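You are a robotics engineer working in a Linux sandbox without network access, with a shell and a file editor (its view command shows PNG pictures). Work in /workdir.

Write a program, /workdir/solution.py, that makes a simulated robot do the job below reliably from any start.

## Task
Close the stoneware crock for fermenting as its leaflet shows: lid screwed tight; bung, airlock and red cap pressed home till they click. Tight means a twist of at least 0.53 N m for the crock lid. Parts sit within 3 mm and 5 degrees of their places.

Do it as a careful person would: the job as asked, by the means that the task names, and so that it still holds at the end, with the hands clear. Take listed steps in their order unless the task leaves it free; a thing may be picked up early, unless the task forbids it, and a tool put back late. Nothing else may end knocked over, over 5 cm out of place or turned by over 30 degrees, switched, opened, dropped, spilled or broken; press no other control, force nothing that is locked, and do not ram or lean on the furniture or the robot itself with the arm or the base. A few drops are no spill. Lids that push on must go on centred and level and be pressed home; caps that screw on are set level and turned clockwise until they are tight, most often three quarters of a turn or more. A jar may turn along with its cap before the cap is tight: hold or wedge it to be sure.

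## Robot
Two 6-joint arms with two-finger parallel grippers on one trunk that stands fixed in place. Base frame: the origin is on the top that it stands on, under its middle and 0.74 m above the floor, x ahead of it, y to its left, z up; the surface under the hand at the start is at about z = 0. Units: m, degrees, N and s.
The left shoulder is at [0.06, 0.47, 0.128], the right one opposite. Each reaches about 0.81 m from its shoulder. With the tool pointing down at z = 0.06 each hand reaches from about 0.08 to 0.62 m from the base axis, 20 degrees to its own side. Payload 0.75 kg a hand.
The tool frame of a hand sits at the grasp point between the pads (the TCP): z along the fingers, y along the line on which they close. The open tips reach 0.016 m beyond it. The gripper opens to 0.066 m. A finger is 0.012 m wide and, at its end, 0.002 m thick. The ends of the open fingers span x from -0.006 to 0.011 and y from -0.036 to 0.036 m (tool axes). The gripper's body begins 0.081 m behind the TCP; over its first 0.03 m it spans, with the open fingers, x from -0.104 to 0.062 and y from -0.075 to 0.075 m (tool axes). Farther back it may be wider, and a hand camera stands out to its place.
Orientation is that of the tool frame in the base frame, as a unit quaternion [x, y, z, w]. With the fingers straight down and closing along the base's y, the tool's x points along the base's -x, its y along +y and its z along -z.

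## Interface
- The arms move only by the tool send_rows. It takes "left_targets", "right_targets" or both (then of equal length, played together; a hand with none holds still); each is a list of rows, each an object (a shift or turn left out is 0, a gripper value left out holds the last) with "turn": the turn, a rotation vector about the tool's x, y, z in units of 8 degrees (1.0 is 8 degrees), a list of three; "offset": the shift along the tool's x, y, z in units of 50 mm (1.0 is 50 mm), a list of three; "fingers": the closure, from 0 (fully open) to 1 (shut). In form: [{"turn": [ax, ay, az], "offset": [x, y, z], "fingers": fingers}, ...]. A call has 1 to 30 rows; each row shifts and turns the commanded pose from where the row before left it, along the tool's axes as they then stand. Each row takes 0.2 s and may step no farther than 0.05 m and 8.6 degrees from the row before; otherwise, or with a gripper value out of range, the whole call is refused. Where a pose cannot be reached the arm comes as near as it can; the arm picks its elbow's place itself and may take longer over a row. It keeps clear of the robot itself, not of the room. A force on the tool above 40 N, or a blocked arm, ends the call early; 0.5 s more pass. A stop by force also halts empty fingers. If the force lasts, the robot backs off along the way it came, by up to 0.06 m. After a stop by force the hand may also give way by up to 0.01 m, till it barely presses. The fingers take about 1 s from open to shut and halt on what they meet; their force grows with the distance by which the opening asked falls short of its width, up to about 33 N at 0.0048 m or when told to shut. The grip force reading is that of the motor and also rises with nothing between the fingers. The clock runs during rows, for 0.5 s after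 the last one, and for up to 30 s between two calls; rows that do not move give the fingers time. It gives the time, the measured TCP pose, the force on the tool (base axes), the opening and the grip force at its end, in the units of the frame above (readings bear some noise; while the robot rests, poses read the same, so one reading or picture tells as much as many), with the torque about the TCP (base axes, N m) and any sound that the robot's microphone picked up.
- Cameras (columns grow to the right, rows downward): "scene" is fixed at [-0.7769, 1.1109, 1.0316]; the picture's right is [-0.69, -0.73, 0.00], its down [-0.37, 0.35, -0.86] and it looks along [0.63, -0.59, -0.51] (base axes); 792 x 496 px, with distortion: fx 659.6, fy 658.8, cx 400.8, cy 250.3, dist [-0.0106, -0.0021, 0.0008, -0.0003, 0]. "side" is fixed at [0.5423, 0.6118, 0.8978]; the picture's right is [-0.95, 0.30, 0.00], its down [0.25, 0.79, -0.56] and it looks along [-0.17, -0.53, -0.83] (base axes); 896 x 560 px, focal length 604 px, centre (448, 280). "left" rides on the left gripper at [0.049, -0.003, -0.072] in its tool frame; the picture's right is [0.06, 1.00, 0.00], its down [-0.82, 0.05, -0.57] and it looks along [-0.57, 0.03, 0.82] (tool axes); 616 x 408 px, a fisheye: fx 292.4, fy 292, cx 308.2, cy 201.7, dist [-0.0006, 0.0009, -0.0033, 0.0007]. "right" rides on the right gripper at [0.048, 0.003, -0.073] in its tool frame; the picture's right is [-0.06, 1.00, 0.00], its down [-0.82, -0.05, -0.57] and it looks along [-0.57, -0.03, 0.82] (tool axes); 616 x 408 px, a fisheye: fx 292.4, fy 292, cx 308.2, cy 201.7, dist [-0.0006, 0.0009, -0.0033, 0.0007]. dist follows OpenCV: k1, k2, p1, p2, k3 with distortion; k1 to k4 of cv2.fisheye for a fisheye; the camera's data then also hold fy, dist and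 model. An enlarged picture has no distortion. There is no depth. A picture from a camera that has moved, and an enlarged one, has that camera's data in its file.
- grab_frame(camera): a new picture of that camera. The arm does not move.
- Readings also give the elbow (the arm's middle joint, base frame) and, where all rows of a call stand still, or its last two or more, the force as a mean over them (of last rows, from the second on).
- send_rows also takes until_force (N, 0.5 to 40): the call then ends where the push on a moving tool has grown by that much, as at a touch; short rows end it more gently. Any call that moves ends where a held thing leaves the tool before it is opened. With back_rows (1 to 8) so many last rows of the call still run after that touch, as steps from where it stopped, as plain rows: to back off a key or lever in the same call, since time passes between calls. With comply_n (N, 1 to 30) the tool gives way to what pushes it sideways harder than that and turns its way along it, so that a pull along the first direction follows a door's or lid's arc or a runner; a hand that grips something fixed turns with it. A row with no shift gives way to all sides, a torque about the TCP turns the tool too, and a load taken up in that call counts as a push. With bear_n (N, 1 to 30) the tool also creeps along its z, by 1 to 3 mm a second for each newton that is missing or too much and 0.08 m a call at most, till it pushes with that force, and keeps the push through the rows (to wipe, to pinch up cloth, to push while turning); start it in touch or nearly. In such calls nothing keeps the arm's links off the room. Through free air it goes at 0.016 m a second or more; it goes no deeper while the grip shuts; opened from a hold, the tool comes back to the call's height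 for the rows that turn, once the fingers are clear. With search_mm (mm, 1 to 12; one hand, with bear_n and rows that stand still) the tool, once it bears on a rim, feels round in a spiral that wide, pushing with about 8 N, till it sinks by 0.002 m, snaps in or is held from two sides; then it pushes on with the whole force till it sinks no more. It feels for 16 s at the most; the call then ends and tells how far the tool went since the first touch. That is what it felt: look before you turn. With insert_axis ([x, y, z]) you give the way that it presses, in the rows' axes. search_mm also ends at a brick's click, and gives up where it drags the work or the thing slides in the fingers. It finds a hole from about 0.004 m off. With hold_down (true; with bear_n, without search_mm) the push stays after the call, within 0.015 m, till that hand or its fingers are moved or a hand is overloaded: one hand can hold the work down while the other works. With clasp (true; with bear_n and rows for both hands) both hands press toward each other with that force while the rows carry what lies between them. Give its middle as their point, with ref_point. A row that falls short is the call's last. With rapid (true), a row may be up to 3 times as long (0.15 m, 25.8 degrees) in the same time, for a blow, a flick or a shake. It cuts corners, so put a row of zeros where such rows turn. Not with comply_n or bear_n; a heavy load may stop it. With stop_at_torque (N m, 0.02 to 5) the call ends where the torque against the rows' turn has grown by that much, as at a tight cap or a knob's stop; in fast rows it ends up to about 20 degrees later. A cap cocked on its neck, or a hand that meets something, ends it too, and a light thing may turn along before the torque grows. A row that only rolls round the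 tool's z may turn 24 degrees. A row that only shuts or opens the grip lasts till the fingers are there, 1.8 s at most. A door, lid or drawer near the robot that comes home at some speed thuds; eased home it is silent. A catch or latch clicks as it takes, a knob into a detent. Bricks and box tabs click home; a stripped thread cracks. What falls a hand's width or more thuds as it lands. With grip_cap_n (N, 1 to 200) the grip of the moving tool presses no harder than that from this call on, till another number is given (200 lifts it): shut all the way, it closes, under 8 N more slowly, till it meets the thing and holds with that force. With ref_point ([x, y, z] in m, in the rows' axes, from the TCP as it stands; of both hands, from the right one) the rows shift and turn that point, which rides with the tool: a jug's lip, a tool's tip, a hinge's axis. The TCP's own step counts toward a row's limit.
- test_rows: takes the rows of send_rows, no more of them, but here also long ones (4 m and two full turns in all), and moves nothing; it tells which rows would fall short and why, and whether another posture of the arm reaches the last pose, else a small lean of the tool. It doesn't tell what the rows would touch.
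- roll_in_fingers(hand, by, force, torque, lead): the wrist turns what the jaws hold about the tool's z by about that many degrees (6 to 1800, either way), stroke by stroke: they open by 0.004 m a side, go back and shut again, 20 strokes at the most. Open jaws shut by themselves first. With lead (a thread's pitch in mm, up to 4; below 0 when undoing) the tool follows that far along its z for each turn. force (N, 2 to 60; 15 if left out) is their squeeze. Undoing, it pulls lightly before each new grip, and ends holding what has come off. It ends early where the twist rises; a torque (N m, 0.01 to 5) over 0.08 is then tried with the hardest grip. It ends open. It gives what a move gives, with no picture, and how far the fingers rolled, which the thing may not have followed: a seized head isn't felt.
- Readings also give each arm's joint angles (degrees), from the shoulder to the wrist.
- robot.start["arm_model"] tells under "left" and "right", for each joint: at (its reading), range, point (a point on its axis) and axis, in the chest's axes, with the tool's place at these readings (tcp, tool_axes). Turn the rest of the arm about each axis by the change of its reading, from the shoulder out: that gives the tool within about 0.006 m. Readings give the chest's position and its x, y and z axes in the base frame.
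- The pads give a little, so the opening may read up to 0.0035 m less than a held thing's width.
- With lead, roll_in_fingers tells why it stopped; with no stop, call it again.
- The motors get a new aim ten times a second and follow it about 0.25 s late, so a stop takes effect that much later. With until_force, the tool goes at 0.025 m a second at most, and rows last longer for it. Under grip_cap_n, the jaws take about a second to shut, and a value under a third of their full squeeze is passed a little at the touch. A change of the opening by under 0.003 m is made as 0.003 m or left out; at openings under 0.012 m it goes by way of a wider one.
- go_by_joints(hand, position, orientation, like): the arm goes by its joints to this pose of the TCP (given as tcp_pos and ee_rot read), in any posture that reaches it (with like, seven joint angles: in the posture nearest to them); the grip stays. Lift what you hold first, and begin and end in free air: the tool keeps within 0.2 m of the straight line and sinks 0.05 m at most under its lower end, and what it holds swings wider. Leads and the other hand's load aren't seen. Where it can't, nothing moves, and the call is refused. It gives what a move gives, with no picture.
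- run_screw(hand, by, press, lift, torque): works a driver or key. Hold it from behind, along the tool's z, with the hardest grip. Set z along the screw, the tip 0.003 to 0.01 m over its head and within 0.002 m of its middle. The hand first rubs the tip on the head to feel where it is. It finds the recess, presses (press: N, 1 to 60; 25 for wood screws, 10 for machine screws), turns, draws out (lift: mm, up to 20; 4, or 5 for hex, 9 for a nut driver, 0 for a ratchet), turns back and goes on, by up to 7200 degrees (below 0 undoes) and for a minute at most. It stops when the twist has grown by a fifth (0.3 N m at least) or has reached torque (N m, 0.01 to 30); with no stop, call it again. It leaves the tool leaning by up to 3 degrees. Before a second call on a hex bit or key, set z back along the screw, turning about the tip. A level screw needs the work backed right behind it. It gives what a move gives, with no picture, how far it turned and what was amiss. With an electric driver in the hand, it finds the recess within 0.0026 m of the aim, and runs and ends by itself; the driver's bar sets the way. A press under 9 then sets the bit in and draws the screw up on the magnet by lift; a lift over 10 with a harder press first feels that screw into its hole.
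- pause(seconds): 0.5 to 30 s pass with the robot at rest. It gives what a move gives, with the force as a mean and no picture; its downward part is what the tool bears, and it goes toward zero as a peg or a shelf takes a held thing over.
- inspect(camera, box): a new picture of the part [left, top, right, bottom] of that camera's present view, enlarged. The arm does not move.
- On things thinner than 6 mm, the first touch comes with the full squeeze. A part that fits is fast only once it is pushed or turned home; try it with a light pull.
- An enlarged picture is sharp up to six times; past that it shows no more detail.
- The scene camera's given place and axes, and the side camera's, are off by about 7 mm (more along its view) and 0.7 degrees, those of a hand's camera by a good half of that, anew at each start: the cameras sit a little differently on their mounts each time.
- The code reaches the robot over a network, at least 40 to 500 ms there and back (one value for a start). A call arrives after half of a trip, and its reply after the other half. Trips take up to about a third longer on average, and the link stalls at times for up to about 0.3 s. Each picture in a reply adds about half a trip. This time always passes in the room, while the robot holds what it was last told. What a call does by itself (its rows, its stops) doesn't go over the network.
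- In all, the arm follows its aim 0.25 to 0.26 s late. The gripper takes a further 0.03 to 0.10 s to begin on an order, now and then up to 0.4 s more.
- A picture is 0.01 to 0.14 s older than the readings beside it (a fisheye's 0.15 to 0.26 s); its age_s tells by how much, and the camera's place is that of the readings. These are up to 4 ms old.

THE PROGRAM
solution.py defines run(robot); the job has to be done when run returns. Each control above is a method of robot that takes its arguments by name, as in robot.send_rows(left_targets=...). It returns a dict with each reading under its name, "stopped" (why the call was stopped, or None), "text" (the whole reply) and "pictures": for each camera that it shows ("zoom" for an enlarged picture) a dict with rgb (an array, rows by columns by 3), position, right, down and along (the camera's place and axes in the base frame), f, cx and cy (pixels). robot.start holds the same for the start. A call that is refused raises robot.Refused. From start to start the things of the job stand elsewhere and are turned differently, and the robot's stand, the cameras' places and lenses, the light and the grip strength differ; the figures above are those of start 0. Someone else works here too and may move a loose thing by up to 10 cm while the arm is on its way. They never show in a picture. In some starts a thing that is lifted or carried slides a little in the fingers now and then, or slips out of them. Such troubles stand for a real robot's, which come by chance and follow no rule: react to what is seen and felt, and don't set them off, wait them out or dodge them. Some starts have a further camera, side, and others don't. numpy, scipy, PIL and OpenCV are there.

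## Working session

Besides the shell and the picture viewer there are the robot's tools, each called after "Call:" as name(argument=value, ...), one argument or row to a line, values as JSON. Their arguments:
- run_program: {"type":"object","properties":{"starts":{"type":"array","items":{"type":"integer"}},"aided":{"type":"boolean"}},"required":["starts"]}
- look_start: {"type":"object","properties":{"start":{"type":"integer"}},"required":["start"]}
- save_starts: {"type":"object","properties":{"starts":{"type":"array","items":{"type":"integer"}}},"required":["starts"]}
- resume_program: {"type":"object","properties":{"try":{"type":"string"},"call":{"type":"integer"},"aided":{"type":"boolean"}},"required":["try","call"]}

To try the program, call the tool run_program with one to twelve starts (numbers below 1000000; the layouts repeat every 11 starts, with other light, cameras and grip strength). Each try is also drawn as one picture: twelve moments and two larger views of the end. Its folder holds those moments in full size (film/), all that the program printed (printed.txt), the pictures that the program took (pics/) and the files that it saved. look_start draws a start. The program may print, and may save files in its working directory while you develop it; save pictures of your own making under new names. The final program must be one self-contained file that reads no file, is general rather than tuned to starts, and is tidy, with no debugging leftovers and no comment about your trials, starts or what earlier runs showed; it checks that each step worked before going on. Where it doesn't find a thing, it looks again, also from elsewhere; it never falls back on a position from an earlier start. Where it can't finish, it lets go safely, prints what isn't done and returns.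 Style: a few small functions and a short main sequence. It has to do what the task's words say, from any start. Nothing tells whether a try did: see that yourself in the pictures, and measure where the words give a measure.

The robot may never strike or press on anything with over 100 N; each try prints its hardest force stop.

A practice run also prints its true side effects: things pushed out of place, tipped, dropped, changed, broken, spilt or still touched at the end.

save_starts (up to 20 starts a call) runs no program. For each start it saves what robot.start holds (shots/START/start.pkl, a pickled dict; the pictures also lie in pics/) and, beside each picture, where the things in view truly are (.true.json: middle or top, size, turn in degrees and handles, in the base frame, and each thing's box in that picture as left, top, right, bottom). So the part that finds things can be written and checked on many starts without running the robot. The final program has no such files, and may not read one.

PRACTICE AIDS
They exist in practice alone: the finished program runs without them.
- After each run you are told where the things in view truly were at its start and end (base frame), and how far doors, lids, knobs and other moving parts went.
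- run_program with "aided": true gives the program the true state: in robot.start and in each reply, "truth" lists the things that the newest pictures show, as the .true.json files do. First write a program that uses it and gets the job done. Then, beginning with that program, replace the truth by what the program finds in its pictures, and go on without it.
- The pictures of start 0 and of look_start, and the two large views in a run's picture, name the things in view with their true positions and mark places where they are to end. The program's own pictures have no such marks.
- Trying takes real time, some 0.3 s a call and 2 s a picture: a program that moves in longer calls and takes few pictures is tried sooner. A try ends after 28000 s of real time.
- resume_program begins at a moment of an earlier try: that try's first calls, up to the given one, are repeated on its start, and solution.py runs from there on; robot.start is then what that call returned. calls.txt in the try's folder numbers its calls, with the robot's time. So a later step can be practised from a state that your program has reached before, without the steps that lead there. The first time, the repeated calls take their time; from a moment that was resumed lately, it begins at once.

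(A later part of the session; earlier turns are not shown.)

```bash
cd /workdir; ls; ls src dev runs; wc -l src/*.py dev/*.py; cat src/a_head.py src/b_belief.py
```

```text
dev
pics
runs
shots
solution.py
src
start0
dev:
base.py
cal.pkl
cal.py
cal2.py
cal3.py
core.py
dbg.py
e1.py
e2.py
e3.py
e4.py
e5.py
e6.py
e7.py
e8.py
exp.py
fing.pkl
fing.py
fit0.py
g.npy
geo.py
geo2.py
geo3.py
geo4.py
harness.py
mk.sh
mont.py
shapes0.py
t1.py
t2.py
t3.py
t4.py
t5.py
t6.py
views.pkl

runs:
002_start2
003_start6
004_start0
005_start0
006_start1
006_start4
006_start8
007_start1
008_start1
009_start1
009_start6
010_start0
011_start0
012_start1
013_start1
014_start0

src:
a_head.py
b_belief.py
c_vision.py
d_plan.py
e_move.py
f_steps.py
  121 src/a_head.py
   88 src/b_belief.py
  221 src/c_vision.py
   84 src/d_plan.py
  112 src/e_move.py
   60 src/f_steps.py
   46 dev/base.py
   78 dev/cal.py
   18 dev/cal2.py
   30 dev/cal3.py
    5 dev/core.py
   13 dev/dbg.py
   24 dev/e1.py
   36 dev/e2.py
   40 dev/e3.py
   59 dev/e4.py
   21 dev/e5.py
    9 dev/e6.py
   24 dev/e7.py
   25 dev/e8.py
   52 dev/exp.py
   60 dev/fing.py
  114 dev/fit0.py
   46 dev/geo.py
   33 dev/geo2.py
   65 dev/geo3.py
   36 dev/geo4.py
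   70 dev/harness.py
   23 dev/mont.py
   11 dev/shapes0.py
   24 dev/t1.py
   18 dev/t2.py
   24 dev/t3.py
    9 dev/t4.py
   12 dev/t5.py
   28 dev/t6.py
 1739 total
"""Closes a fermenting crock: weight, seal, lid, bung, airlock, float and cap, in the leaflet's order.

Every part is a solid of revolution. Its outline is fitted in the hand cameras' pictures, and one
Kalman filter learns from these fits where the parts are and how far the arms are off their readings.
"""
from collections import namedtuple

import cv2
import numpy as np
from numpy.linalg import inv, norm, solve
from scipy.spatial.transform import Rotation

MM, DEG = 1e-3, np.pi / 180
RANDOM = np.random.default_rng(0)
OTHER = {'left': 'right', 'right': 'left'}
SIDE = {'left': 1, 'right': -1}

# Profile: (radius, height) in mm, anticlockwise. Edges: the corners of it that show as circles.
# Colour: log red/green, log blue/green and log brightness against the table, each with its spread.
Shape = namedtuple('Shape', 'profile edges colour spread')
SHAPES = {
    'crock': Shape([(0, 0), (56.4, 0), (66, 15), (73, 30), (77, 45), (79.2, 60), (80, 75), (79.2, 92), (77.5, 103),
                    (73.2, 115), (67.5, 125), (59.6, 135), (54, 141), (54, 157), (42.5, 157), (42.5, 161.5),
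                    (41, 161.5), (41, 100), (0, 100)], [7, 13, 16], (.7, -.6, -.9), (.4, .4, .7)),
    'weight': Shape([(0, 0), (37, 0), (37, 11), (35.3, 14), (10.9, 14), (10.9, 33), (0, 33)],
                    [1, 2], (-.2, -.05, -.3), (.1, .1, .3)),
    'seal': Shape([(44, 0), (53, 0), (53, 5.5), (44, 5.5), (44, 0)], [0, 1, 2, 3], (1.1, -.6, -.6), (.4, .4, .5)),
    'lid': Shape([(0, 0), (59.8, 0), (59.8, 16), (58.3, 20), (19.8, 20), (19.8, 44), (11.7, 44), (10.5, 42.5),
                  (10.5, 20), (0, 20)], [1, 3, 5, 7], (.1, .05, 0), (.08, .1, .3)),
    'bung': Shape([(0, 0), (8.5, 0), (10, 4.9), (10, 13.6), (14.55, 13.6), (14.55, 25.3), (6.2, 25.3), (4.6, 23.3),
                   (4.6, 1), (0, 1)], [1, 4, 5], (.1, 0, -1.9), (.3, .3, .6)),
    'airlock': Shape([(0, 0), (3.1, 0), (4.3, 2.9), (4.3, 19.1), (17.3, 19.1), (17.3, 43.4), (17.3, 74), (0, 74)],
                     [4, 5, 6], (0, .05, -.1), (.1, .1, .3)),
    'float': Shape([(0, 0), (11.35, 0), (11.35, 30), (0, 30)], [1, 2], (-.7, .6, -.7), (.4, .3, .6)),
    'cap': Shape([(0, 0), (20.8, 0), (20.8, 12), (0, 12)], [1, 2], (1.4, -.1, -.9), (.5, .3, .6)),
}
PROFILE = {name: np.array(shape.profile) * MM for name, shape in SHAPES.items()}
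GLASSY = ('weight', 'airlock')

# A finger in the tool frame, in mm, with y counted from its pad: cross-sections (z, x0, x1, y0, y1)
# that hold it, and the straight edges that a hand's own camera sees against the table.
FINGER = np.array([(15.3, -1.4, 8.3, 0, 1.6), (-14, -11.8, 14.2, 2.8, 14.4), (-45, -23, 28, 6, 32),
                   (-62, -28, 28, 8, 34)]) * MM
FINGER_EDGES = np.array([((8.3, 0, 15.25), (-1.4, -.1, 14.9)), ((-1.4, -.1, 14.9), (-11.8, 2.8, -14)),
                         ((8.3, 1.6, 15.25), (14.2, 14.4, -14))]) * MM


# ---------------------------------------------------------------- frames and arm kinematics

def pose(R=np.eye(3), p=(0, 0, 0)):
    R, p = np.asarray(R), np.asarray(p)
    T = np.zeros(np.broadcast_shapes(R.shape[:-2], p.shape[:-1]) + (4, 4))
    T[..., :3, :3], T[..., :3, 3], T[..., 3, 3] = R, p, 1
    return T


def shift(x=0., y=0., z=0.):
    return pose(p=np.stack(np.broadcast_arrays(x, y, z), -1))


def spin(axis, angle):
    T, i, j = shift(0. * np.asarray(angle)), (axis + 1) % 3, (axis + 2) % 3
    T[..., i, i] = T[..., j, j] = np.cos(angle)
    T[..., j, i], T[..., i, j] = np.sin(angle), -np.sin(angle)
    return T


def step(v):
    """The transform for a shift and a rotation vector."""
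    return pose(Rotation.from_rotvec(v[..., 3:]).as_matrix(), v[..., :3])


def between(A, B):
    """The step that leads from A to B, in A's axes."""
    D = inv(A) @ B
    return np.concatenate([D[..., :3, 3], Rotation.from_matrix(D[..., :3, :3]).as_rotvec()], -1)


def carry(T, X):
    return X @ np.swapaxes(T[..., :3, :3], -1, -2) + T[..., None, :3, 3]


def unit(v):
    return v / (norm(v, axis=-1, keepdims=True) + 1e-12)


UPPER_ARM, FOREARM, WRIST, ELBOW_SET = .3059, .3, .1997, 11.3 * DEG
JOINT_RANGE = np.array([(-150, -60, 33, -168, 17, -168), (150, 66, 165, 168, 120, 168)]) * DEG


def shoulder(hand):
    return shift(.06, .47 * SIDE[hand], .128)


def links(hand, q):
    """The frames of elbow and tool for joint angles q (swing, lean, bend, roll, pitch, twist)."""
    q = np.moveaxis(q, -1, 0)
    upper = shoulder(hand) @ spin(2, q[0]) @ spin(1, q[1] + ELBOW_SET)
    elbow = upper @ shift(z=UPPER_ARM) @ spin(1, q[2] - ELBOW_SET)
    return elbow, elbow @ shift(z=FOREARM) @ spin(2, q[3]) @ spin(1, q[4]) @ spin(2, q[5]) @ shift(z=WRIST)


def joints(hand, T):
    """The joint angles for tool pose T; out of reach the elbow comes out straight."""
    w = (T @ shift(z=-WRIST) - shoulder(hand))[..., :3, 3]
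    far = norm(w, axis=-1)
    bend = np.arccos(np.clip((far ** 2 - UPPER_ARM ** 2 - FOREARM ** 2) / (2 * UPPER_ARM * FOREARM), -1, 1))
    lean = np.arccos(w[..., 2] / far) - np.arctan2(FOREARM * np.sin(bend), UPPER_ARM + FOREARM * np.cos(bend))
    swing = np.arctan2(w[..., 1], w[..., 0])
    W = spin(1, -lean - bend) @ spin(2, -swing) @ T
    return np.stack([swing, lean - ELBOW_SET, bend + ELBOW_SET, np.arctan2(W[..., 1, 2], W[..., 0, 2]),
                     np.arccos(np.clip(W[..., 2, 2], -1, 1)), np.arctan2(W[..., 2, 1], -W[..., 2, 0])], -1)


def joint_room(q):
    return np.minimum(q - JOINT_RANGE[0], JOINT_RANGE[1] - q).min(-1)


def pointing(yaw, tilt):
    """The tool pointing down, its camera on the side opposite to yaw, then tilted towards yaw."""
    return spin(2, yaw) @ spin(1, np.pi - tilt)


# ---------------------------------------------------------------- what is known

def spread(mm, degrees):
    return np.r_[np.broadcast_to(mm, 3) * MM, np.broadcast_to(degrees, 3) * DEG]


ARM_ERRORS = {'joints': np.array([1.2, .6, .6, 3, 1.5, 2]) * DEG, 'base': spread(4, .4),
              'flex': spread(1, .25), 'mount': spread(3.5, .4)}


class Belief:
    """Kalman filter over blocks of six unknowns: the errors of each arm and the pose of each part."""

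    def __init__(self, start):
        names = [(hand, error) for hand in SIDE for error in ARM_ERRORS] + list(SHAPES)
        self.block = {name: slice(6 * i, 6 * i + 6) for i, name in enumerate(names)}
        self.x, self.P = np.zeros(6 * len(names)), np.zeros((6 * len(names),) * 2)
        self.reading, self.opening, self.parent, self.anchor = {}, {}, {}, {}
        self.read(start)
        self.mount = {hand: inv(self.reading[hand]) @ camera_pose(start['pictures'][hand]) for hand in SIDE}
        self.flexed_at = {hand: joints(hand, self.reading[hand]) for hand in SIDE}
        for hand in SIDE:
            for error, sigma in ARM_ERRORS.items():
                self.doubt((hand, error), sigma)

    def read(self, reply):
        for hand in SIDE:
            if hand + '_tcp_pos' in reply:
                turn = Rotation.from_quat(reply[hand + '_ee_rot']).as_matrix()
                self.reading[hand] = pose(turn, reply[hand + '_tcp_pos'])
                self.opening[hand] = reply[hand + '_opening']

    def doubt(self, name, sigma, keep=1.):
        b = self.block[name]
        self.x[b] *= keep
        self.P[b] *= keep
        self.P[:, b] *= keep
        self.P[b, b] += np.diag(sigma ** 2)

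    def age(self, hand):
        """What the arm bends by is forgotten as its posture changes."""
        q = joints(hand, self.reading[hand])
        keep = .98 * np.exp(-(norm(q - self.flexed_at[hand]) / (30 * DEG)) ** 2)
        self.doubt((hand, 'flex'), ARM_ERRORS['flex'] * np.sqrt(1 - keep ** 2), keep)
        self.flexed_at[hand] = q

    def put(self, name, T, parent, sigma):
        """From now on the part at T rides with parent: a hand, the crock or None for the table."""
        self.parent[name], self.anchor[name] = parent, inv(self.frame(parent)) @ T
        self.doubt(name, sigma, keep=0.)

    def frame(self, name, x=None):
        x = self.x if x is None else x
        if name is None:
            return np.eye(4)
        if name in SHAPES:
            return self.frame(self.parent[name], x) @ self.anchor[name] @ step(x[self.block[name]])
        offsets, base, flex = (x[self.block[name, error]] for error in ('joints', 'base', 'flex'))
        q = joints(name, self.reading[name])
        read, true = links(name, np.array([q, q + offsets]))[1]
        return shoulder(name) @ step(base) @ inv(shoulder(name)) @ true @ inv(read) @ self.reading[name] @ step(flex)

    def camera(self, hand, x=None):
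        x = self.x if x is None else x
        return self.frame(hand, x) @ self.mount[hand] @ step(x[self.block[hand, 'mount']])

    def blocks_under(self, name):
        if name in SHAPES:
            return [name] + self.blocks_under(self.parent[name])
        return [(name, error) for error in ARM_ERRORS] if name else []

    def seen_from(self, hand, name):
        """The pose of a part or hand in a camera's frame, and its Jacobian by the unknowns."""
        M, J = inv(self.camera(hand)) @ self.frame(name), np.zeros((6, len(self.x)))
        for block in set(self.blocks_under(hand) + self.blocks_under(name)):
            for i in np.arange(len(self.x))[self.block[block]]:
                x = self.x + 1e-5 * (np.arange(len(self.x)) == i)
                J[:, i] = between(M, inv(self.camera(hand, x)) @ self.frame(name, x)) / 1e-5
        return M, J

    def learn(self, J, H, g, floor):
        """Takes in a fit with information H and gradient g, trusting it no further than floor."""
        gain = self.P @ J.T @ inv(np.eye(6) + H @ (J @ self.P @ J.T + floor))
        self.x += gain @ g
        self.P -= gain @ H @ J @ self.P
        self.P = (self.P + self.P.T) / 2
```

```bash
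cd /workdir; cat src/c_vision.py src/d_plan.py
```

```text
# ---------------------------------------------------------------- pictures

def camera_pose(picture):
    axes = np.array([picture['right'], picture['down'], picture['along']]).T
    return pose(Rotation.from_matrix(axes).as_matrix(), picture['position'])


class View:
    """One picture of a hand's camera, fisheye or enlarged."""

    def __init__(self, hand, picture):
        self.hand, self.picture, self.rgb = hand, picture, picture['rgb'].astype(np.float32)
        self.tone = cv2.GaussianBlur(np.sqrt(self.rgb + 2), (0, 0), .8)
        gx, gy = (cv2.Sobel(self.tone, cv2.CV_32F, *d) / 8 for d in ((1, 0), (0, 1)))
        grain = np.dstack([(gx * gx - gy * gy).sum(2), (2 * gx * gy).sum(2)])
        strength = norm(grain, axis=2, keepdims=True)
        self.noise = max(.025, float(np.sqrt(np.median(strength))))
        self.grain = grain / (strength + (3 * self.noise) ** 2)
        self.free = np.zeros(self.rgb.shape[:2], np.uint8)
        self.free[3:-3, 3:-3] = 1

    def project(self, X):
        p, r = self.picture, np.hypot(X[..., 0], X[..., 1]) + 1e-12
        if p.get('model') == 'fisheye':
            angle = np.arctan2(r, X[..., 2])
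            scale = angle * np.polyval([*p['dist'][::-1], 1], np.minimum(angle, 1.3) ** 2) / r
        else:
            scale = 1 / np.maximum(X[..., 2], 1e-3)
        return X[..., :2] * scale[..., None] * [p['f'], p.get('fy', p['f'])] + [p['cx'], p['cy']]

    def trace(self, M, X, tangent):
        """The pixels of outline points and the outline's normals there."""
        uv = self.project(carry(M, X))
        return uv, unit(self.project(carry(M, X + 1e-4 * tangent)) - uv)[..., ::-1] * [1, -1]

    def cover(self, X):
        """Leaves out what lies behind the hull of these points."""
        if X[:, 2].max() > 0:
            uv = self.project(X[X[:, 2] > 0]).clip(-3000, 3000)
            hull = cv2.convexHull(np.round(uv).astype(np.int32))
            cv2.fillConvexPoly(self.free, hull, 0)
            cv2.polylines(self.free, [hull], True, 0, 5)


def lookup(image, uv):
    u, v = np.round(np.moveaxis(uv, -1, 0)).astype(int)
    return image[v.clip(0, image.shape[0] - 1), u.clip(0, image.shape[1] - 1)]


def outline(name, M, gap):
    """For poses M in a camera's frame: points on the part's outline, their tangents and normals, and which face it."""
    profile, M = PROFILE[name], M[..., None, :, :]
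    run = np.diff(profile, axis=0)
    out = unit(run[:, ::-1] * [1, -1])
    eye = -np.einsum('...ij,...i->...j', M[..., :3, :3], M[..., :3, 3])
    away, bearing = np.hypot(eye[..., 0], eye[..., 1]) + 1e-9, np.arctan2(eye[..., 1], eye[..., 0])
    pieces = []

    def add(r, z, angle, along, normal, shown):
        r, z, c, s, shown = np.broadcast_arrays(r, z, np.cos(bearing + angle), np.sin(bearing + angle), shown)
        pieces.append((np.stack([r * c, r * s, z], -1),
                       np.stack([along[0] * c - along[2] * s, along[0] * s + along[2] * c, along[1] + 0 * c], -1),
                       np.stack([normal[0] * c, normal[0] * s, normal[1] + 0 * c], -1), shown[..., None]))

    for i in SHAPES[name].edges:
        r, z = profile[i]
        angle = np.linspace(0, 2 * np.pi, max(8, int(2 * np.pi * r / gap)), endpoint=False)
        facing = [n[0] * (away * np.cos(angle) - r) + n[1] * (eye[..., 2] - z) > 0 for n in (out[i - 1], out[i])]
        add(r, z, angle, (0, 0, 1), out[i - 1] + out[i], facing[0] | facing[1] | (name == 'airlock'))
    for (r, z), (dr, dz), normal in zip(profile, run, out):
        if dz > gap / 3:
            count = int(np.ceil(np.hypot(dr, dz) / gap))
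            u, grazing = (np.arange(count) + .5) / count, (r + dr * (eye[..., 2] - z) / dz) / away
            for side in (1, -1):
                add(r + u * dr, z + u * dz, side * np.arccos(grazing.clip(-1, 1)), unit(np.array([dr, dz, 0])),
                    normal, abs(grazing) < 1)
    X, tangent, normal, shown = (np.concatenate(column, -2) for column in zip(*pieces))
    return X, tangent, normal, shown[..., 0]


def hides(name, M, X):
    """Which points X of the camera's frame lie behind the part at M."""
    X, eye = carry(inv(M), X), inv(M)[:3, 3]
    ray, hit = eye - X, np.zeros(len(X), bool)
    for (r0, z0), (r1, z1) in zip(PROFILE[name], PROFILE[name][1:]):
        if z0 == z1:
            t = (z0 - X[:, 2]) / (ray[:, 2] + 1e-12)
            r = norm(X[:, :2] + t[:, None] * ray[:, :2], axis=1)
            hit |= (t > 0) & (t < 1) & ((r - r0) * (r - r1) <= 0)
            continue
        slope = (r1 - r0) / (z1 - z0)
        cone = lambda p, lead: np.c_[p[:, :2], 1j * (lead + slope * p[:, 2])]
        at, by = cone(X, r0 - slope * z0), cone(ray, 0)
        a, b, c = ((u * v).sum(1).real for u, v in ((by, by), (at, by), (at, at)))
        for side in (1, -1):
            t = (side * np.sqrt(np.maximum(b * b - a * c, 0)) - b) / (a + 1e-15)
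            z = X[:, 2] + t * ray[:, 2]
            hit |= (b * b > a * c) & (t > 0) & (t < 1) & ((z - z0) * (z - z1) <= 0)
    return hit


def likeness(view, M, X, tangent, shown, blur):
    """How well the picture's edges run along an outline, for each of the poses M."""
    uv, n = view.trace(M, X, tangent)
    grain = lookup(cv2.GaussianBlur(view.grain * view.free[..., None], (0, 0), blur), uv)
    along = grain[..., 0] * (n[..., 0] ** 2 - n[..., 1] ** 2) + grain[..., 1] * 2 * n[..., 0] * n[..., 1]
    return (along * shown).sum(-1) / np.maximum(shown.sum(-1), 1)


def scatter(S, count):
    return RANDOM.multivariate_normal(np.zeros(6), S, count, check_valid='ignore')


def rough_fit(view, M, S, X, tangent):
    """The step from M, within the covariance S, that lays the outline best on the picture's edges."""
    few = RANDOM.permutation(len(X))[:70]
    X, tangent = X[few], tangent[few]
    uv, size = view.project(carry(M, X)), 1.5
    blur = np.sqrt(np.mean((view.project(carry(M @ step(scatter(S, 50)), X)) - uv) ** 2))
    best, weight = np.zeros((1, 6)), inv(S + 1e-10 * np.eye(6))
    while blur * size > 1:
        tries = np.r_[best, best[RANDOM.integers(len(best), size=1200)] + size * scatter(S, 1200)]
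        score = likeness(view, M @ step(tries), X, tangent, np.ones(len(X)), np.clip(blur * size / 8, .7, 5))
        score *= np.exp(-np.einsum('ni,ij,nj->n', tries, weight, tries) / 150)
        best, size = tries[np.argsort(-score)[:20]], size / 2.5
    return best[0]


def nearest_edges(view, uv, n, reach):
    """How far along its normal each point has an edge, and how clear that edge is (0 to 1)."""
    s = np.arange(-reach - 1.5, reach + 1.6, .5)
    strips = [((uv + k * n[:, ::-1] * [1, -1])[:, None] + s[:, None] * n[:, None]).astype(np.float32)
              for k in (-1.5, 0, 1.5)]
    tone = np.mean([cv2.remap(view.tone, strip, None, cv2.INTER_LINEAR) for strip in strips], 0)
    slope = norm(tone[:, 2:] - tone[:, :-2], axis=2)
    before, at, after, s = slope[:, :-2], slope[:, 1:-1], slope[:, 2:], s[2:-2]
    peak = at * ((at >= before) & (at >= after))
    j = np.arange(len(uv)), (np.sqrt(peak) * np.exp(-(s / reach) ** 2)).argmax(1)
    fine = np.clip((before[j] - after[j]) / (before[j] - 2 * at[j] + after[j] - 1e-9), -1, 1) / 4
    return s[j[1]] + fine, peak[j] ** 2 / (peak[j] ** 2 + (3 * view.noise) ** 2)


def fine_fit(view, M, S, delta, points):
    """Refines the step from M on the edges. Gives it with its information, gradient and share of matched points."""
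    for reach in (4, 3, 2, 2, 1.5, 1.5):
        X, tangent = points(M @ step(delta))
        if len(X) < 12:
            return delta, np.zeros((6, 6)), np.zeros(6), 0.
        uv, n = view.trace(M @ step(delta), X, tangent)
        off, clear = nearest_edges(view, uv, n, reach)
        A = ((view.project(carry(M @ step(delta + 1e-5 * np.eye(6)), X)) - uv) * n).sum(-1).T / 1e-5
        wanted = off + A @ delta
        for _ in range(4):
            weight = clear / (1 + ((wanted - A @ delta) / (reach / 3)) ** 2)
            H, g = A.T @ (A * weight[:, None]), A.T @ (wanted * weight)
            delta = S @ solve(np.eye(6) + H @ S, g)
    return delta, H, g, np.mean(clear * (abs(wanted - A @ delta) < 1))


def finger_corners(opening, side):
    return np.array([[(x, side * (y + opening / 2), z) for x in (x0, x1) for y in (y0, y1)]
                     for z, x0, x1, y0, y1 in FINGER])


def cover_fingers(belief, view):
    for hand in SIDE:
        M = inv(belief.camera(view.hand)) @ belief.frame(hand)
        for side in (1, -1):
            corners = finger_corners(belief.opening[hand], side)
            rims = np.linspace(corners, corners[:, [1, 3, 0, 2]], 4, axis=1)
            slices = np.concatenate([np.linspace(a, b, 3) for a, b in zip(rims, rims[1:])]).reshape(-1, 16, 3)
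            for a, b in zip(slices, slices[1:]):
                view.cover(carry(M, np.r_[a, b]))


def fit_mount(belief, view):
    """Learns from the open fingers in a hand's own picture how its camera sits."""
    a, b = FINGER_EDGES[:, 0], FINGER_EDGES[:, 1]
    X = np.linspace(a, b, 18)[2:-2].reshape(-1, 3) + [0, belief.opening[view.hand] / 2, 0]
    X, tangent = (np.r_[v, v * [1, -1, 1]] for v in (X, np.tile(unit(b - a), (14, 1))))
    M, J = belief.seen_from(view.hand, view.hand)
    S = J @ belief.P @ J.T
    _, H, g, share = fine_fit(view, M, S, rough_fit(view, M, S, X, tangent), lambda _: (X, tangent))
    if share > .6:
        belief.learn(J, H, g, np.diag(spread(.15, .05) ** 2))
    return share > .6


def visible_outline(belief, view, name, M):
    gap = max(5 * norm(M[:3, 3]) / view.picture['f'], PROFILE[name].max() / 60)
    X, tangent, normal, shown = outline(name, M, gap)
    skin = carry(M, X + .3 * MM * normal)
    shown &= lookup(view.free, view.project(skin)) > 0
    for other in belief.parent:
        if other not in GLASSY and shown.any():
            at = M if other == name else inv(belief.camera(view.hand)) @ belief.frame(other)
            shown[shown] = ~hides(other, at, skin[shown])
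    return X[shown], tangent[shown]


def fit_part(belief, view, name):
    """Fits a part near where it is believed to be. True if it is there, False if not, None if it can't be seen."""
    M = inv(belief.camera(view.hand)) @ belief.frame(name)
    X, tangent = visible_outline(belief, view, name, M)
    if len(X) < 20:
        return None
    M, J = belief.seen_from(view.hand, name)
    S = J @ belief.P @ J.T
    delta, H, g, share = fine_fit(view, M, S, rough_fit(view, M, S, X, tangent),
                                  lambda at: visible_outline(belief, view, name, at))
    found = share > .5
    if found:
        sight, size = unit(inv(M)[:3, 3]), PROFILE[name].max()
        pixel = norm(M[:3, 3]) / view.picture['f']
        floor = np.diag(np.r_[[(.1 * MM + .2 * pixel) ** 2] * 3, [((.15 * MM + .3 * pixel) / size) ** 2] * 3])
        floor[:3, :3] += np.outer(sight, sight) * (norm(M[:3, 3]) * (.05 * MM + .2 * pixel) / size) ** 2
        belief.learn(J, H / 2, g / 2, floor)
    view.note = (name, share, len(X), M @ step(delta))
    return found


# ---------------------------------------------------------------- keeping clear

# Balls (x, y, z, radius in mm) that hold the hand's body, its camera and the wrist, in the tool frame.
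BODY = np.array([(0, 48, -98, 28), (0, -48, -98, 28), (0, 0, -120, 40), (-45, 0, -115, 25), (-85, 0, -112, 34),
                 (46, 0, -86, 20), (0, 0, -165, 38), (0, 0, -200, 42)]) * MM
FINGER_BALLS = np.array([(3, 1, 11, 4), (2, 4, 0, 8), (1, 8, -14, 13), (2, 18, -45, 24)]) * MM


def arm_balls(hand, q, opening):
    """Centres and radii of balls round the fingers, the hand and the forearm."""
    elbow, tool = links(hand, q)
    finger = FINGER_BALLS + [0, opening / 2, 0, 0]
    balls = np.r_[finger, finger * [1, -1, 1, 1], BODY]
    forearm = np.linspace((0, 0, 0), (0, 0, .24), 5)
    return np.concatenate([carry(tool, balls[:, :3]), carry(elbow, forearm)], -2), np.r_[balls[:, 3], [.04] * 5]


def skin_points(name):
    r, z = PROFILE[name].T
    return carry(spin(2, np.arange(8) * np.pi / 4), np.c_[r, 0 * r, z]).reshape(-1, 3)


def distance_to(name, T, X):
    """How far the points X are from the surface of a part at T."""
    X, corner, run = carry(inv(T), X), PROFILE[name][:-1], np.diff(PROFILE[name], axis=0)
    off = np.stack([np.hypot(X[..., 0], X[..., 1]), X[..., 2]], -1)[..., None, :] - corner
    along = ((off * run).sum(-1) / (run * run).sum(-1)).clip(0, 1)
    return norm(off - along[..., None] * run, axis=-1).min(-1)


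def clearance(belief, hand, q, opening, touching=()):
    """The least distance of the arm, and of what it carries, from everything else, for each posture q."""
    X, r = arm_balls(hand, q, opening)
    tips = 2 * len(FINGER_BALLS)
    gaps = [norm(X[:, :tips + len(BODY)] - shoulder(hand)[:3, 3], axis=-1) - r[:tips + len(BODY)] - .07]
    for name, parent in belief.parent.items():
        if parent == hand and name not in touching:
            held = carry(inv(belief.frame(hand)) @ belief.frame(name), skin_points(name))
            X, r = np.concatenate([X, carry(links(hand, q)[1], held)], -2), np.r_[r, np.zeros(len(held))]
    other, other_r = arm_balls(OTHER[hand], joints(OTHER[hand], belief.frame(OTHER[hand])), .066)
    solid = slice(tips if touching else 0, None)
    gaps += [(X[..., 2] - r)[:, solid], np.hypot(X[..., 0], X[..., 1]) - r - .045, .66 - X[..., 0] - r,
             (norm(X[..., None, :] - other, axis=-1) - other_r).min(-1) - r - .01]
    for name, parent in belief.parent.items():
        if parent != hand:
            gaps.append((distance_to(name, belief.frame(name), X) - r)[:, solid if name in touching else slice(None)])
    return np.concatenate(gaps, -1).min(-1)


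def ease(belief, hand, T, opening, touching=()):
    """How comfortable each of the tool poses T is: 1 at best, below 0 where it can't be taken."""
    q = joints(hand, T.reshape(-1, 4, 4))
    worth = np.minimum(joint_room(q) / (20 * DEG), 1)
    can = worth > 0
    if can.any():
        worth[can] = np.minimum(worth[can], clearance(belief, hand, q[can], opening, touching) / .025)
    return worth.reshape(T.shape[:-2])


def joint_path(stops):
    """Postures through the stops, near enough to each other to be rows."""
    legs = [np.linspace(a, b, 2 + int(norm((b - a) * [1.4, 1.4, 1.2, .8, .9, .8]) / (5 * DEG)))[1:]
            for a, b in zip(stops, stops[1:])]
    return np.concatenate([stops[:1], *legs])


def route(belief, hand, goal):
    """A clear way to the goal in joint angles, straight or through one or two stops; None if there is none."""
    start, end = joints(hand, belief.frame(hand)), joints(hand, goal)
    gap = lambda q: clearance(belief, hand, q, belief.opening[hand])
    ends, ways = gap(np.array([start, end])), []
    for attempt in range(300):
        share = np.sort(RANDOM.random((min(attempt, 1 + attempt % 2), 1)), 0)
        lift = RANDOM.normal([0, -10, 0, 0, 0, 0], [12, 12, 15, 8, 15, 8], (len(share), 6)) * DEG * (1 + attempt / 100)
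        q = joint_path(np.array([start, *(start + share * (end - start) + lift).clip(*JOINT_RANGE), end]))
        run = np.r_[0, np.cumsum(norm(np.diff(q, axis=0), axis=1))]
        wanted = np.minimum(.035, np.minimum(ends[0] + .02 * run, ends[1] + .02 * (run[-1] - run)) - .004)
        if (gap(q) > wanted).all():
            ways.append(q)
            if attempt == 0 or len(ways) == 4:
                break
    return min(ways, key=len) if ways else None
```

```bash
cd /workdir; cat src/e_move.py src/f_steps.py; cat dev/mk.sh dev/core.py dev/dbg.py dev/harness.py
```

```text
# ---------------------------------------------------------------- moving and looking

class Trouble(Exception):
    """A step that went wrong and may be tried again."""


OPEN = .066


PLAY = np.array([.1, .75, .28, .1, .18, .15]) * DEG     # how far a joint's aim leads before it follows
TIP = shift(3 * MM, 0, 13 * MM)
FINE = spread((.7, .7, 2), (.7, .7, 3))


class Cell:
    """The robot together with what is known about it and its work."""

    def __init__(self, robot):
        self.robot, self.belief = robot, Belief(robot.start)
        self.frame, self.slack, self.moved = self.belief.frame, {hand: np.zeros(6) for hand in SIDE}, False

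    def call(self, control, **arguments):
        reply = getattr(self.robot, control)(**arguments)
        self.belief.read(reply)
        self.moved = control == 'send_rows'
        return reply

    def posture(self, hand):
        return joints(hand, self.frame(hand))

    def play(self, hand, postures, **options):
        """Goes through the postures, from the present one on, taking up each joint's slack where it turns back."""
        aims = [joints(hand, self.belief.reading[hand]) + self.slack[hand]]
        for move in np.diff(postures, axis=0):
            slack = np.where(abs(move) > 1e-6, np.sign(move) * PLAY, self.slack[hand])
            aims.append(aims[-1] + move + slack - self.slack[hand])
            self.slack[hand] = slack
        path = links(hand, np.array(aims))[1]
        rows = [{'offset': list(v[:3] / .05), 'turn': list(v[3:] / (8 * DEG))} for v in between(path[:-1], path[1:])]
        for first in range(0, len(rows), 30):
            reply = self.call('send_rows', **{hand + '_targets': rows[first:first + 30]}, **options)
            if reply['stopped']:
                break
        return reply

    def miss(self, hand, T, goal):
        """The shift and turn in base axes from tool pose T to the goal, at the held part or else at the fingertips."""
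        held = [name for name, parent in self.belief.parent.items() if parent == hand]
        point = inv(self.frame(hand)) @ self.frame(held[0]) if held else TIP
        v, R = between(T @ point, goal @ point), (T @ point)[:3, :3]
        return np.concatenate([v[..., :3] @ R.T, v[..., 3:] @ R.T], -1)

    def glide(self, hand, goal, allowed=FINE, **options):
        """One short move towards the goal. Joints whose sticking would do more harm than good stay as they are."""
        q = self.posture(hand)
        wanted, here = joints(hand, goal) - q, links(hand, q)[1]
        J = self.miss(hand, here, links(hand, q + 1e-6 * np.eye(6))[1]).T / 1e-6 / allowed[:, None]
        choices = []
        for used in np.array(list(np.ndindex((2,) * 6)))[1:]:
            move = np.linalg.lstsq(J * used, J @ wanted, rcond=1e-9)[0] * used
            unsure = used * (.06 * DEG + .03 * abs(move) + .1 * abs(np.sign(move) * PLAY - self.slack[hand]))
            choices.append((np.hypot(norm(J @ (move - wanted)), norm(J * unsure)), move))
        move = min(choices, key=lambda choice: choice[0])[1]
        count = 1 + int(abs(move).max() / (2 * DEG))
        return self.play(hand, np.linspace(q, q + move, count + 1)[[*range(count + 1), -1]], **options)

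    def settle(self, hand, goal, allowed=FINE, tries=8):
        """Repeats short moves until the soft arm really rests at the goal."""
        for attempt in range(tries + 1):
            there = abs(self.miss(hand, self.frame(hand), goal) / allowed).max() < 1
            if there or attempt == tries:
                return there
            self.glide(hand, goal, allowed)

    def travel(self, hand, goal):
        postures = route(self.belief, hand, goal)
        if postures is None:
            raise Trouble(f'no clear way for the {hand} hand')
        stopped = self.play(hand, postures)['stopped']
        if stopped:
            raise Trouble(f'the {hand} hand was stopped: {stopped}')
        self.settle(hand, goal, spread(8, 3), 2)

    def fingers(self, hand, opening, **options):
        rows = [{'fingers': float(np.clip(1 - opening / OPEN, 0, 1))}, {}]
        return self.call('send_rows', **{hand + '_targets': rows}, **options)

    def view(self, hand, around=None):
        """A new picture of the hand's camera, enlarged round the given points if there are any."""
        if self.moved:
            self.call('pause', seconds=.5)
        if around is None:
            picture = self.call('grab_frame', camera=hand)['pictures'][hand]
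        else:
            wide = self.robot.start['pictures'][hand]
            uv = View(hand, wide).project(carry(inv(self.belief.camera(hand)), around))
            half = np.clip(.6 * np.ptp(uv, axis=0).max() + 8, 52, 180)
            middle = ((uv.min(0) + uv.max(0)) / 2).clip(half, np.array(wide['rgb'].shape[1::-1]) - half)
            box = [int(v) for v in np.r_[middle - half, middle + half]]
            picture = self.call('inspect', camera=hand, box=box)['pictures']['zoom']
        self.belief.age(hand), self.belief.age(OTHER[hand])
        view = View(hand, picture)
        cover_fingers(self.belief, view)
        return view

    def look(self, hand, *closely):
        """Fits every known part in a new picture, enlarged on the named ones. Tells for each whether it was there."""
        points = [carry(self.frame(name), skin_points(name)) for name in closely]
        view = self.view(hand, np.concatenate(points) if closely else None)
        return {name: fit_part(self.belief, view, name) for name in self.belief.parent}


# ---------------------------------------------------------------- taking and placing

# Where the fingertips take a part (height on it, offset from its axis), how wide it is there,
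# and how high above the crock's foot it ends.
Job = namedtuple('Job', 'height offset width seat')
JOBS = {
    'weight': Job(19 * MM, 0, 21.8 * MM, 122 * MM),
    'seal': Job(2 * MM, 48.5 * MM, 9 * MM, 158 * MM),
    'lid': Job(24 * MM, 0, 39.6 * MM, 146 * MM),
    'bung': Job(16.5 * MM, 0, 29.1 * MM, 176 * MM),
    'airlock': Job(45 * MM, 0, 34.6 * MM, 183 * MM),
    'float': Job(23 * MM, 0, 22.7 * MM, 210 * MM),
    'cap': Job(4 * MM, 0, 41.6 * MM, 248 * MM),
}
YAWS = np.arange(0, 360, 10) * DEG
Grip = namedtuple('Grip', 'worth hand take give hold')


def up(height, T):
    return shift(z=height) @ T


def seat(cell, name):
    return cell.frame('crock') @ shift(z=JOBS[name].seat)


def plan_grip(cell, name):
    """The hand, and the turns about the part's axis at both ends, that make taking and placing easiest."""
    job, here, there = JOBS[name], cell.frame(name), seat(cell, name)
    lying = abs(here[2, 2]) < .5
    tilts = [t * DEG for t in (range(45, 96, 5) if lying else range(0, 46, 5))]
    grips = []
    for hand in SIDE:
        for tilt in tilts + [-t for t in tilts]:
            for offset in {job.offset, -job.offset}:
                hold = shift(0, offset, job.height) @ pointing(0, tilt) @ inv(TIP)
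                take, give = (T @ spin(2, YAWS) @ hold for T in (here, there))
                worths = []
                for T, touching in ((take, (name,)), (give, tuple(SHAPES))):
                    worth = np.minimum(ease(cell.belief, hand, T, job.width + .015, touching),
                                       ease(cell.belief, hand, up(.05, T), job.width + .015, touching))
                    worths.append(worth - .15 * norm(joints(hand, T)[:, [3, 5]], axis=1) - 9 * (abs(T[:, 2, 1]) > .1))
                i, j = worths[0].argmax(), worths[1].argmax()
                worth = min(worths[0][i], worths[1][j]) + .1 * (worths[0][i] + worths[1][j]) - .5 * abs(tilt)
                grips.append(Grip(worth, hand, spin(2, YAWS[i]), spin(2, YAWS[j]), hold))
    return max(grips, key=lambda grip: grip.worth)


def rest(cell, hand):
    cell.travel(hand, shift(.2, .36 * SIDE[hand], .3) @ pointing(-40 * DEG * SIDE[hand], 0))


def watch(cell, hand, target, distance=.17, tilts=(50, 60, 70)):
    """Points the hand, and with it the camera, at a point."""
    yaw, tilt = np.meshgrid(YAWS, np.array(tilts) * DEG)
    T = (shift(*target) @ pointing(yaw, tilt) @ shift(z=-distance)).reshape(-1, 4, 4)
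    worth = ease(cell.belief, hand, T, OPEN) - .2 * norm(joints(hand, T)[:, [3, 5]], axis=1)
    cell.travel(hand, T[worth.argmax()])
#!/bin/bash
cd /workdir; cat src/[a-h]_*.py dev/dbg.py dev/harness.py "$@" > solution.py; python3 -c "import ast;ast.parse(open('solution.py').read())"
import glob,sys,pickle,time,json
sys.path.insert(0,'/workdir/dev')
for f in sorted(glob.glob('/workdir/src/[a-h]_*.py'))+['/workdir/dev/dbg.py']: exec(compile(open(f).read(),f,'exec'))
from mont import mont
np.set_printoptions(suppress=True,linewidth=170,precision=2)
TRUE={'crock':'stoneware crock','weight':'glass weight','seal':'rubber seal','lid':'crock lid','bung':'rubber bung','airlock':'airlock','float':'airlock float','cap':'airlock cap'}
def true_pose(tr,name):
    t=tr[TRUE[name]]; c=np.array(t['centre']); h=PROFILE[name][:,1].max()
    if abs(t.get('tilt',0) or 0)>45: return shift(*c)@spin(2,t['yaw']*DEG)@spin(1,np.pi/2)@shift(z=-h/2)
    if c[2]<.1: c[2]=h/2+(.012 if name=='seal' else 0)
    return shift(*c)@shift(z=-h/2)
def overlay(belief,view,names=None,gain=1.25):
    im=(255*np.clip(view.rgb[:,:,::-1]/255*gain,0,1)**.75).astype(np.uint8).copy()
    im[cv2.morphologyEx(view.free,cv2.MORPH_GRADIENT,np.ones((2,2),np.uint8))>0]=(255,200,0)
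    for name in names or belief.parent:
        M=inv(belief.camera(view.hand))@belief.frame(name); X,_=visible_outline(belief,view,name,M)
        for p in view.project(carry(M,X)): cv2.circle(im,tuple(int(v) for v in np.round(p*16)),13,(255,0,255),-1,cv2.LINE_AA,4)
    return im

import pickle, time as _time
np.set_printoptions(suppress=True,linewidth=170,precision=1)
class Dev:
    notes=''; log=[]; truth={}; n=0; last={}; cell=None; t0=_time.time()
def _strip(r):
    r=dict(r)
    if r.get('pictures'): r['pictures']={k:{a:b for a,b in p.items() if a!='rgb'} for k,p in r['pictures'].items()}
    return r
_init=Cell.__init__
def _i(s,robot):
    _init(s,robot); Dev.cell=s; Dev.log=[('start',{},_strip(robot.start))]; Dev.last.update(robot.start)
    Dev.truth.update({t['name']:t for t in robot.start.get('truth',[])})
Cell.__init__=_i
_call=Cell.call
def _c(s,control,**kw):
    r=_call(s,control,**kw); Dev.n+=1; rr=_strip(r); rr['n']=Dev.n; Dev.log.append((control,kw,rr)); Dev.last.update(r)
    Dev.truth.update({t['name']:t for t in r.get('truth',[])})
    if r['stopped']: print(f'  [{Dev.n}] stopped:',r['stopped'])
    for line in r['text'].split('\n'):
        if any(w in line.lower() for w in ('sound','click','thud','crack','heard','microphone')): print(f'  [{Dev.n}]',line[:200])
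    return r
Cell.call=_c
_view=Cell.view
def _v(s,hand,around=None):
    Dev.view=_view(s,hand,around); Dev.notes=''
    b=s.belief; Dev.log[-1][2]['belief']=pickle.dumps({k:getattr(b,k) for k in vars(b)})
    return Dev.view
Cell.view=_v
_fit=fit_part
def fit_part(belief,view,name,*a,**k):
    ok=_fit(belief,view,name,*a,**k)
    if ok is not None: Dev.notes+=f' {name}{"" if ok else "!"}:{view.note[1]:.2f}/{view.note[2]}'
    return ok
_look=Cell.look
def _l(s,hand,*c,**k):
    r=_look(s,hand,*c,**k); print(f'  [{Dev.n}] look {hand} {c}',Dev.notes)
    cv2.imwrite(f'o{Dev.n:03d}.jpg',overlay(s.belief,Dev.view)); return r
Cell.look=_l
def tilt_of(T): return np.degrees(T[:2,2])
def tell(label,*names):
    c=Dev.cell; out=f'[{Dev.n}] {label}:'
    for n in names:
        if n in SIDE:
            out+=f"\n    {n} F{np.array(Dev.last[n+'_wrist_force'])} M{np.array(Dev.last[n+'_torque'])*100} op{Dev.last[n+'_opening']*1000:.1f} g{Dev.last[n+'_grasp_force']} tip{(c.frame(n)@TIP)[:3,3]*1000} q{np.degrees(joints(n,c.frame(n)))}"; continue
        h=PROFILE[n][:,1].max()/2; T=c.frame(n)@shift(z=h); out+=f"\n    {n} belief{(T[:3,3]-c.frame('crock')[:3,3])*1000} tilt{tilt_of(T)}"
        if TRUE[n] in Dev.truth:
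            t=Dev.truth[TRUE[n]]; k=np.array(Dev.truth[TRUE['crock']]['centre'])*[1,1,0]
            out+=f" true{(np.array(t['centre'])-k*(n!='crock'))*1000} tilt {t.get('tilt')} yaw {t.get('yaw')}"
    print(out)
def seed(cell,n):
    T=true_pose(Dev.truth,n); lying=abs(T[2,2])<.5
    cell.belief.put(n,T,None,spread((.3,4,4),(4,.2,0)) if lying else spread((4,4,.5),(.1,.1,0)))
def save(): pickle.dump(Dev.log,open('log.pkl','wb'))
def resume(robot,run,n):
    log=pickle.load(open(f'/workdir/runs/{run}/log.pkl','rb')); first=log[0][2]
    class R:
        def __getattr__(s,k): return getattr(robot,k)
    r=R(); r.start=dict(first); r.start['pictures']={k:dict(p,rgb=np.zeros((408,616,3),np.uint8)) for k,p in first['pictures'].items()}
    cell=Cell(r)
    for _,_,rep in log[1:n+1]:
        if 'belief' in rep:
            for k,v in pickle.loads(rep['belief']).items(): setattr(cell.belief,k,v)
        cell.belief.read(rep); Dev.last.update(rep); Dev.truth.update({t['name']:t for t in rep.get('truth',[])})
    Dev.log=log[:n+1]; Dev.n=n
    return cell
def tr(*names):
    k=np.array(Dev.truth[TRUE['crock']]['centre'])*[1,1,0]
    return ' '.join(f"{n}{(np.array(Dev.truth[TRUE[n]]['centre'])-k*(n!='crock'))*1000} t{Dev.truth[TRUE[n]]['tilt']} y{Dev.truth[TRUE[n]]['yaw']:.0f}" for n in names)
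def fm(h): return f"F{np.array(Dev.last[h+'_wrist_force'])} M{np.array(Dev.last[h+'_torque'])*100} op{Dev.last[h+'_opening']*1000:.1f}"
```

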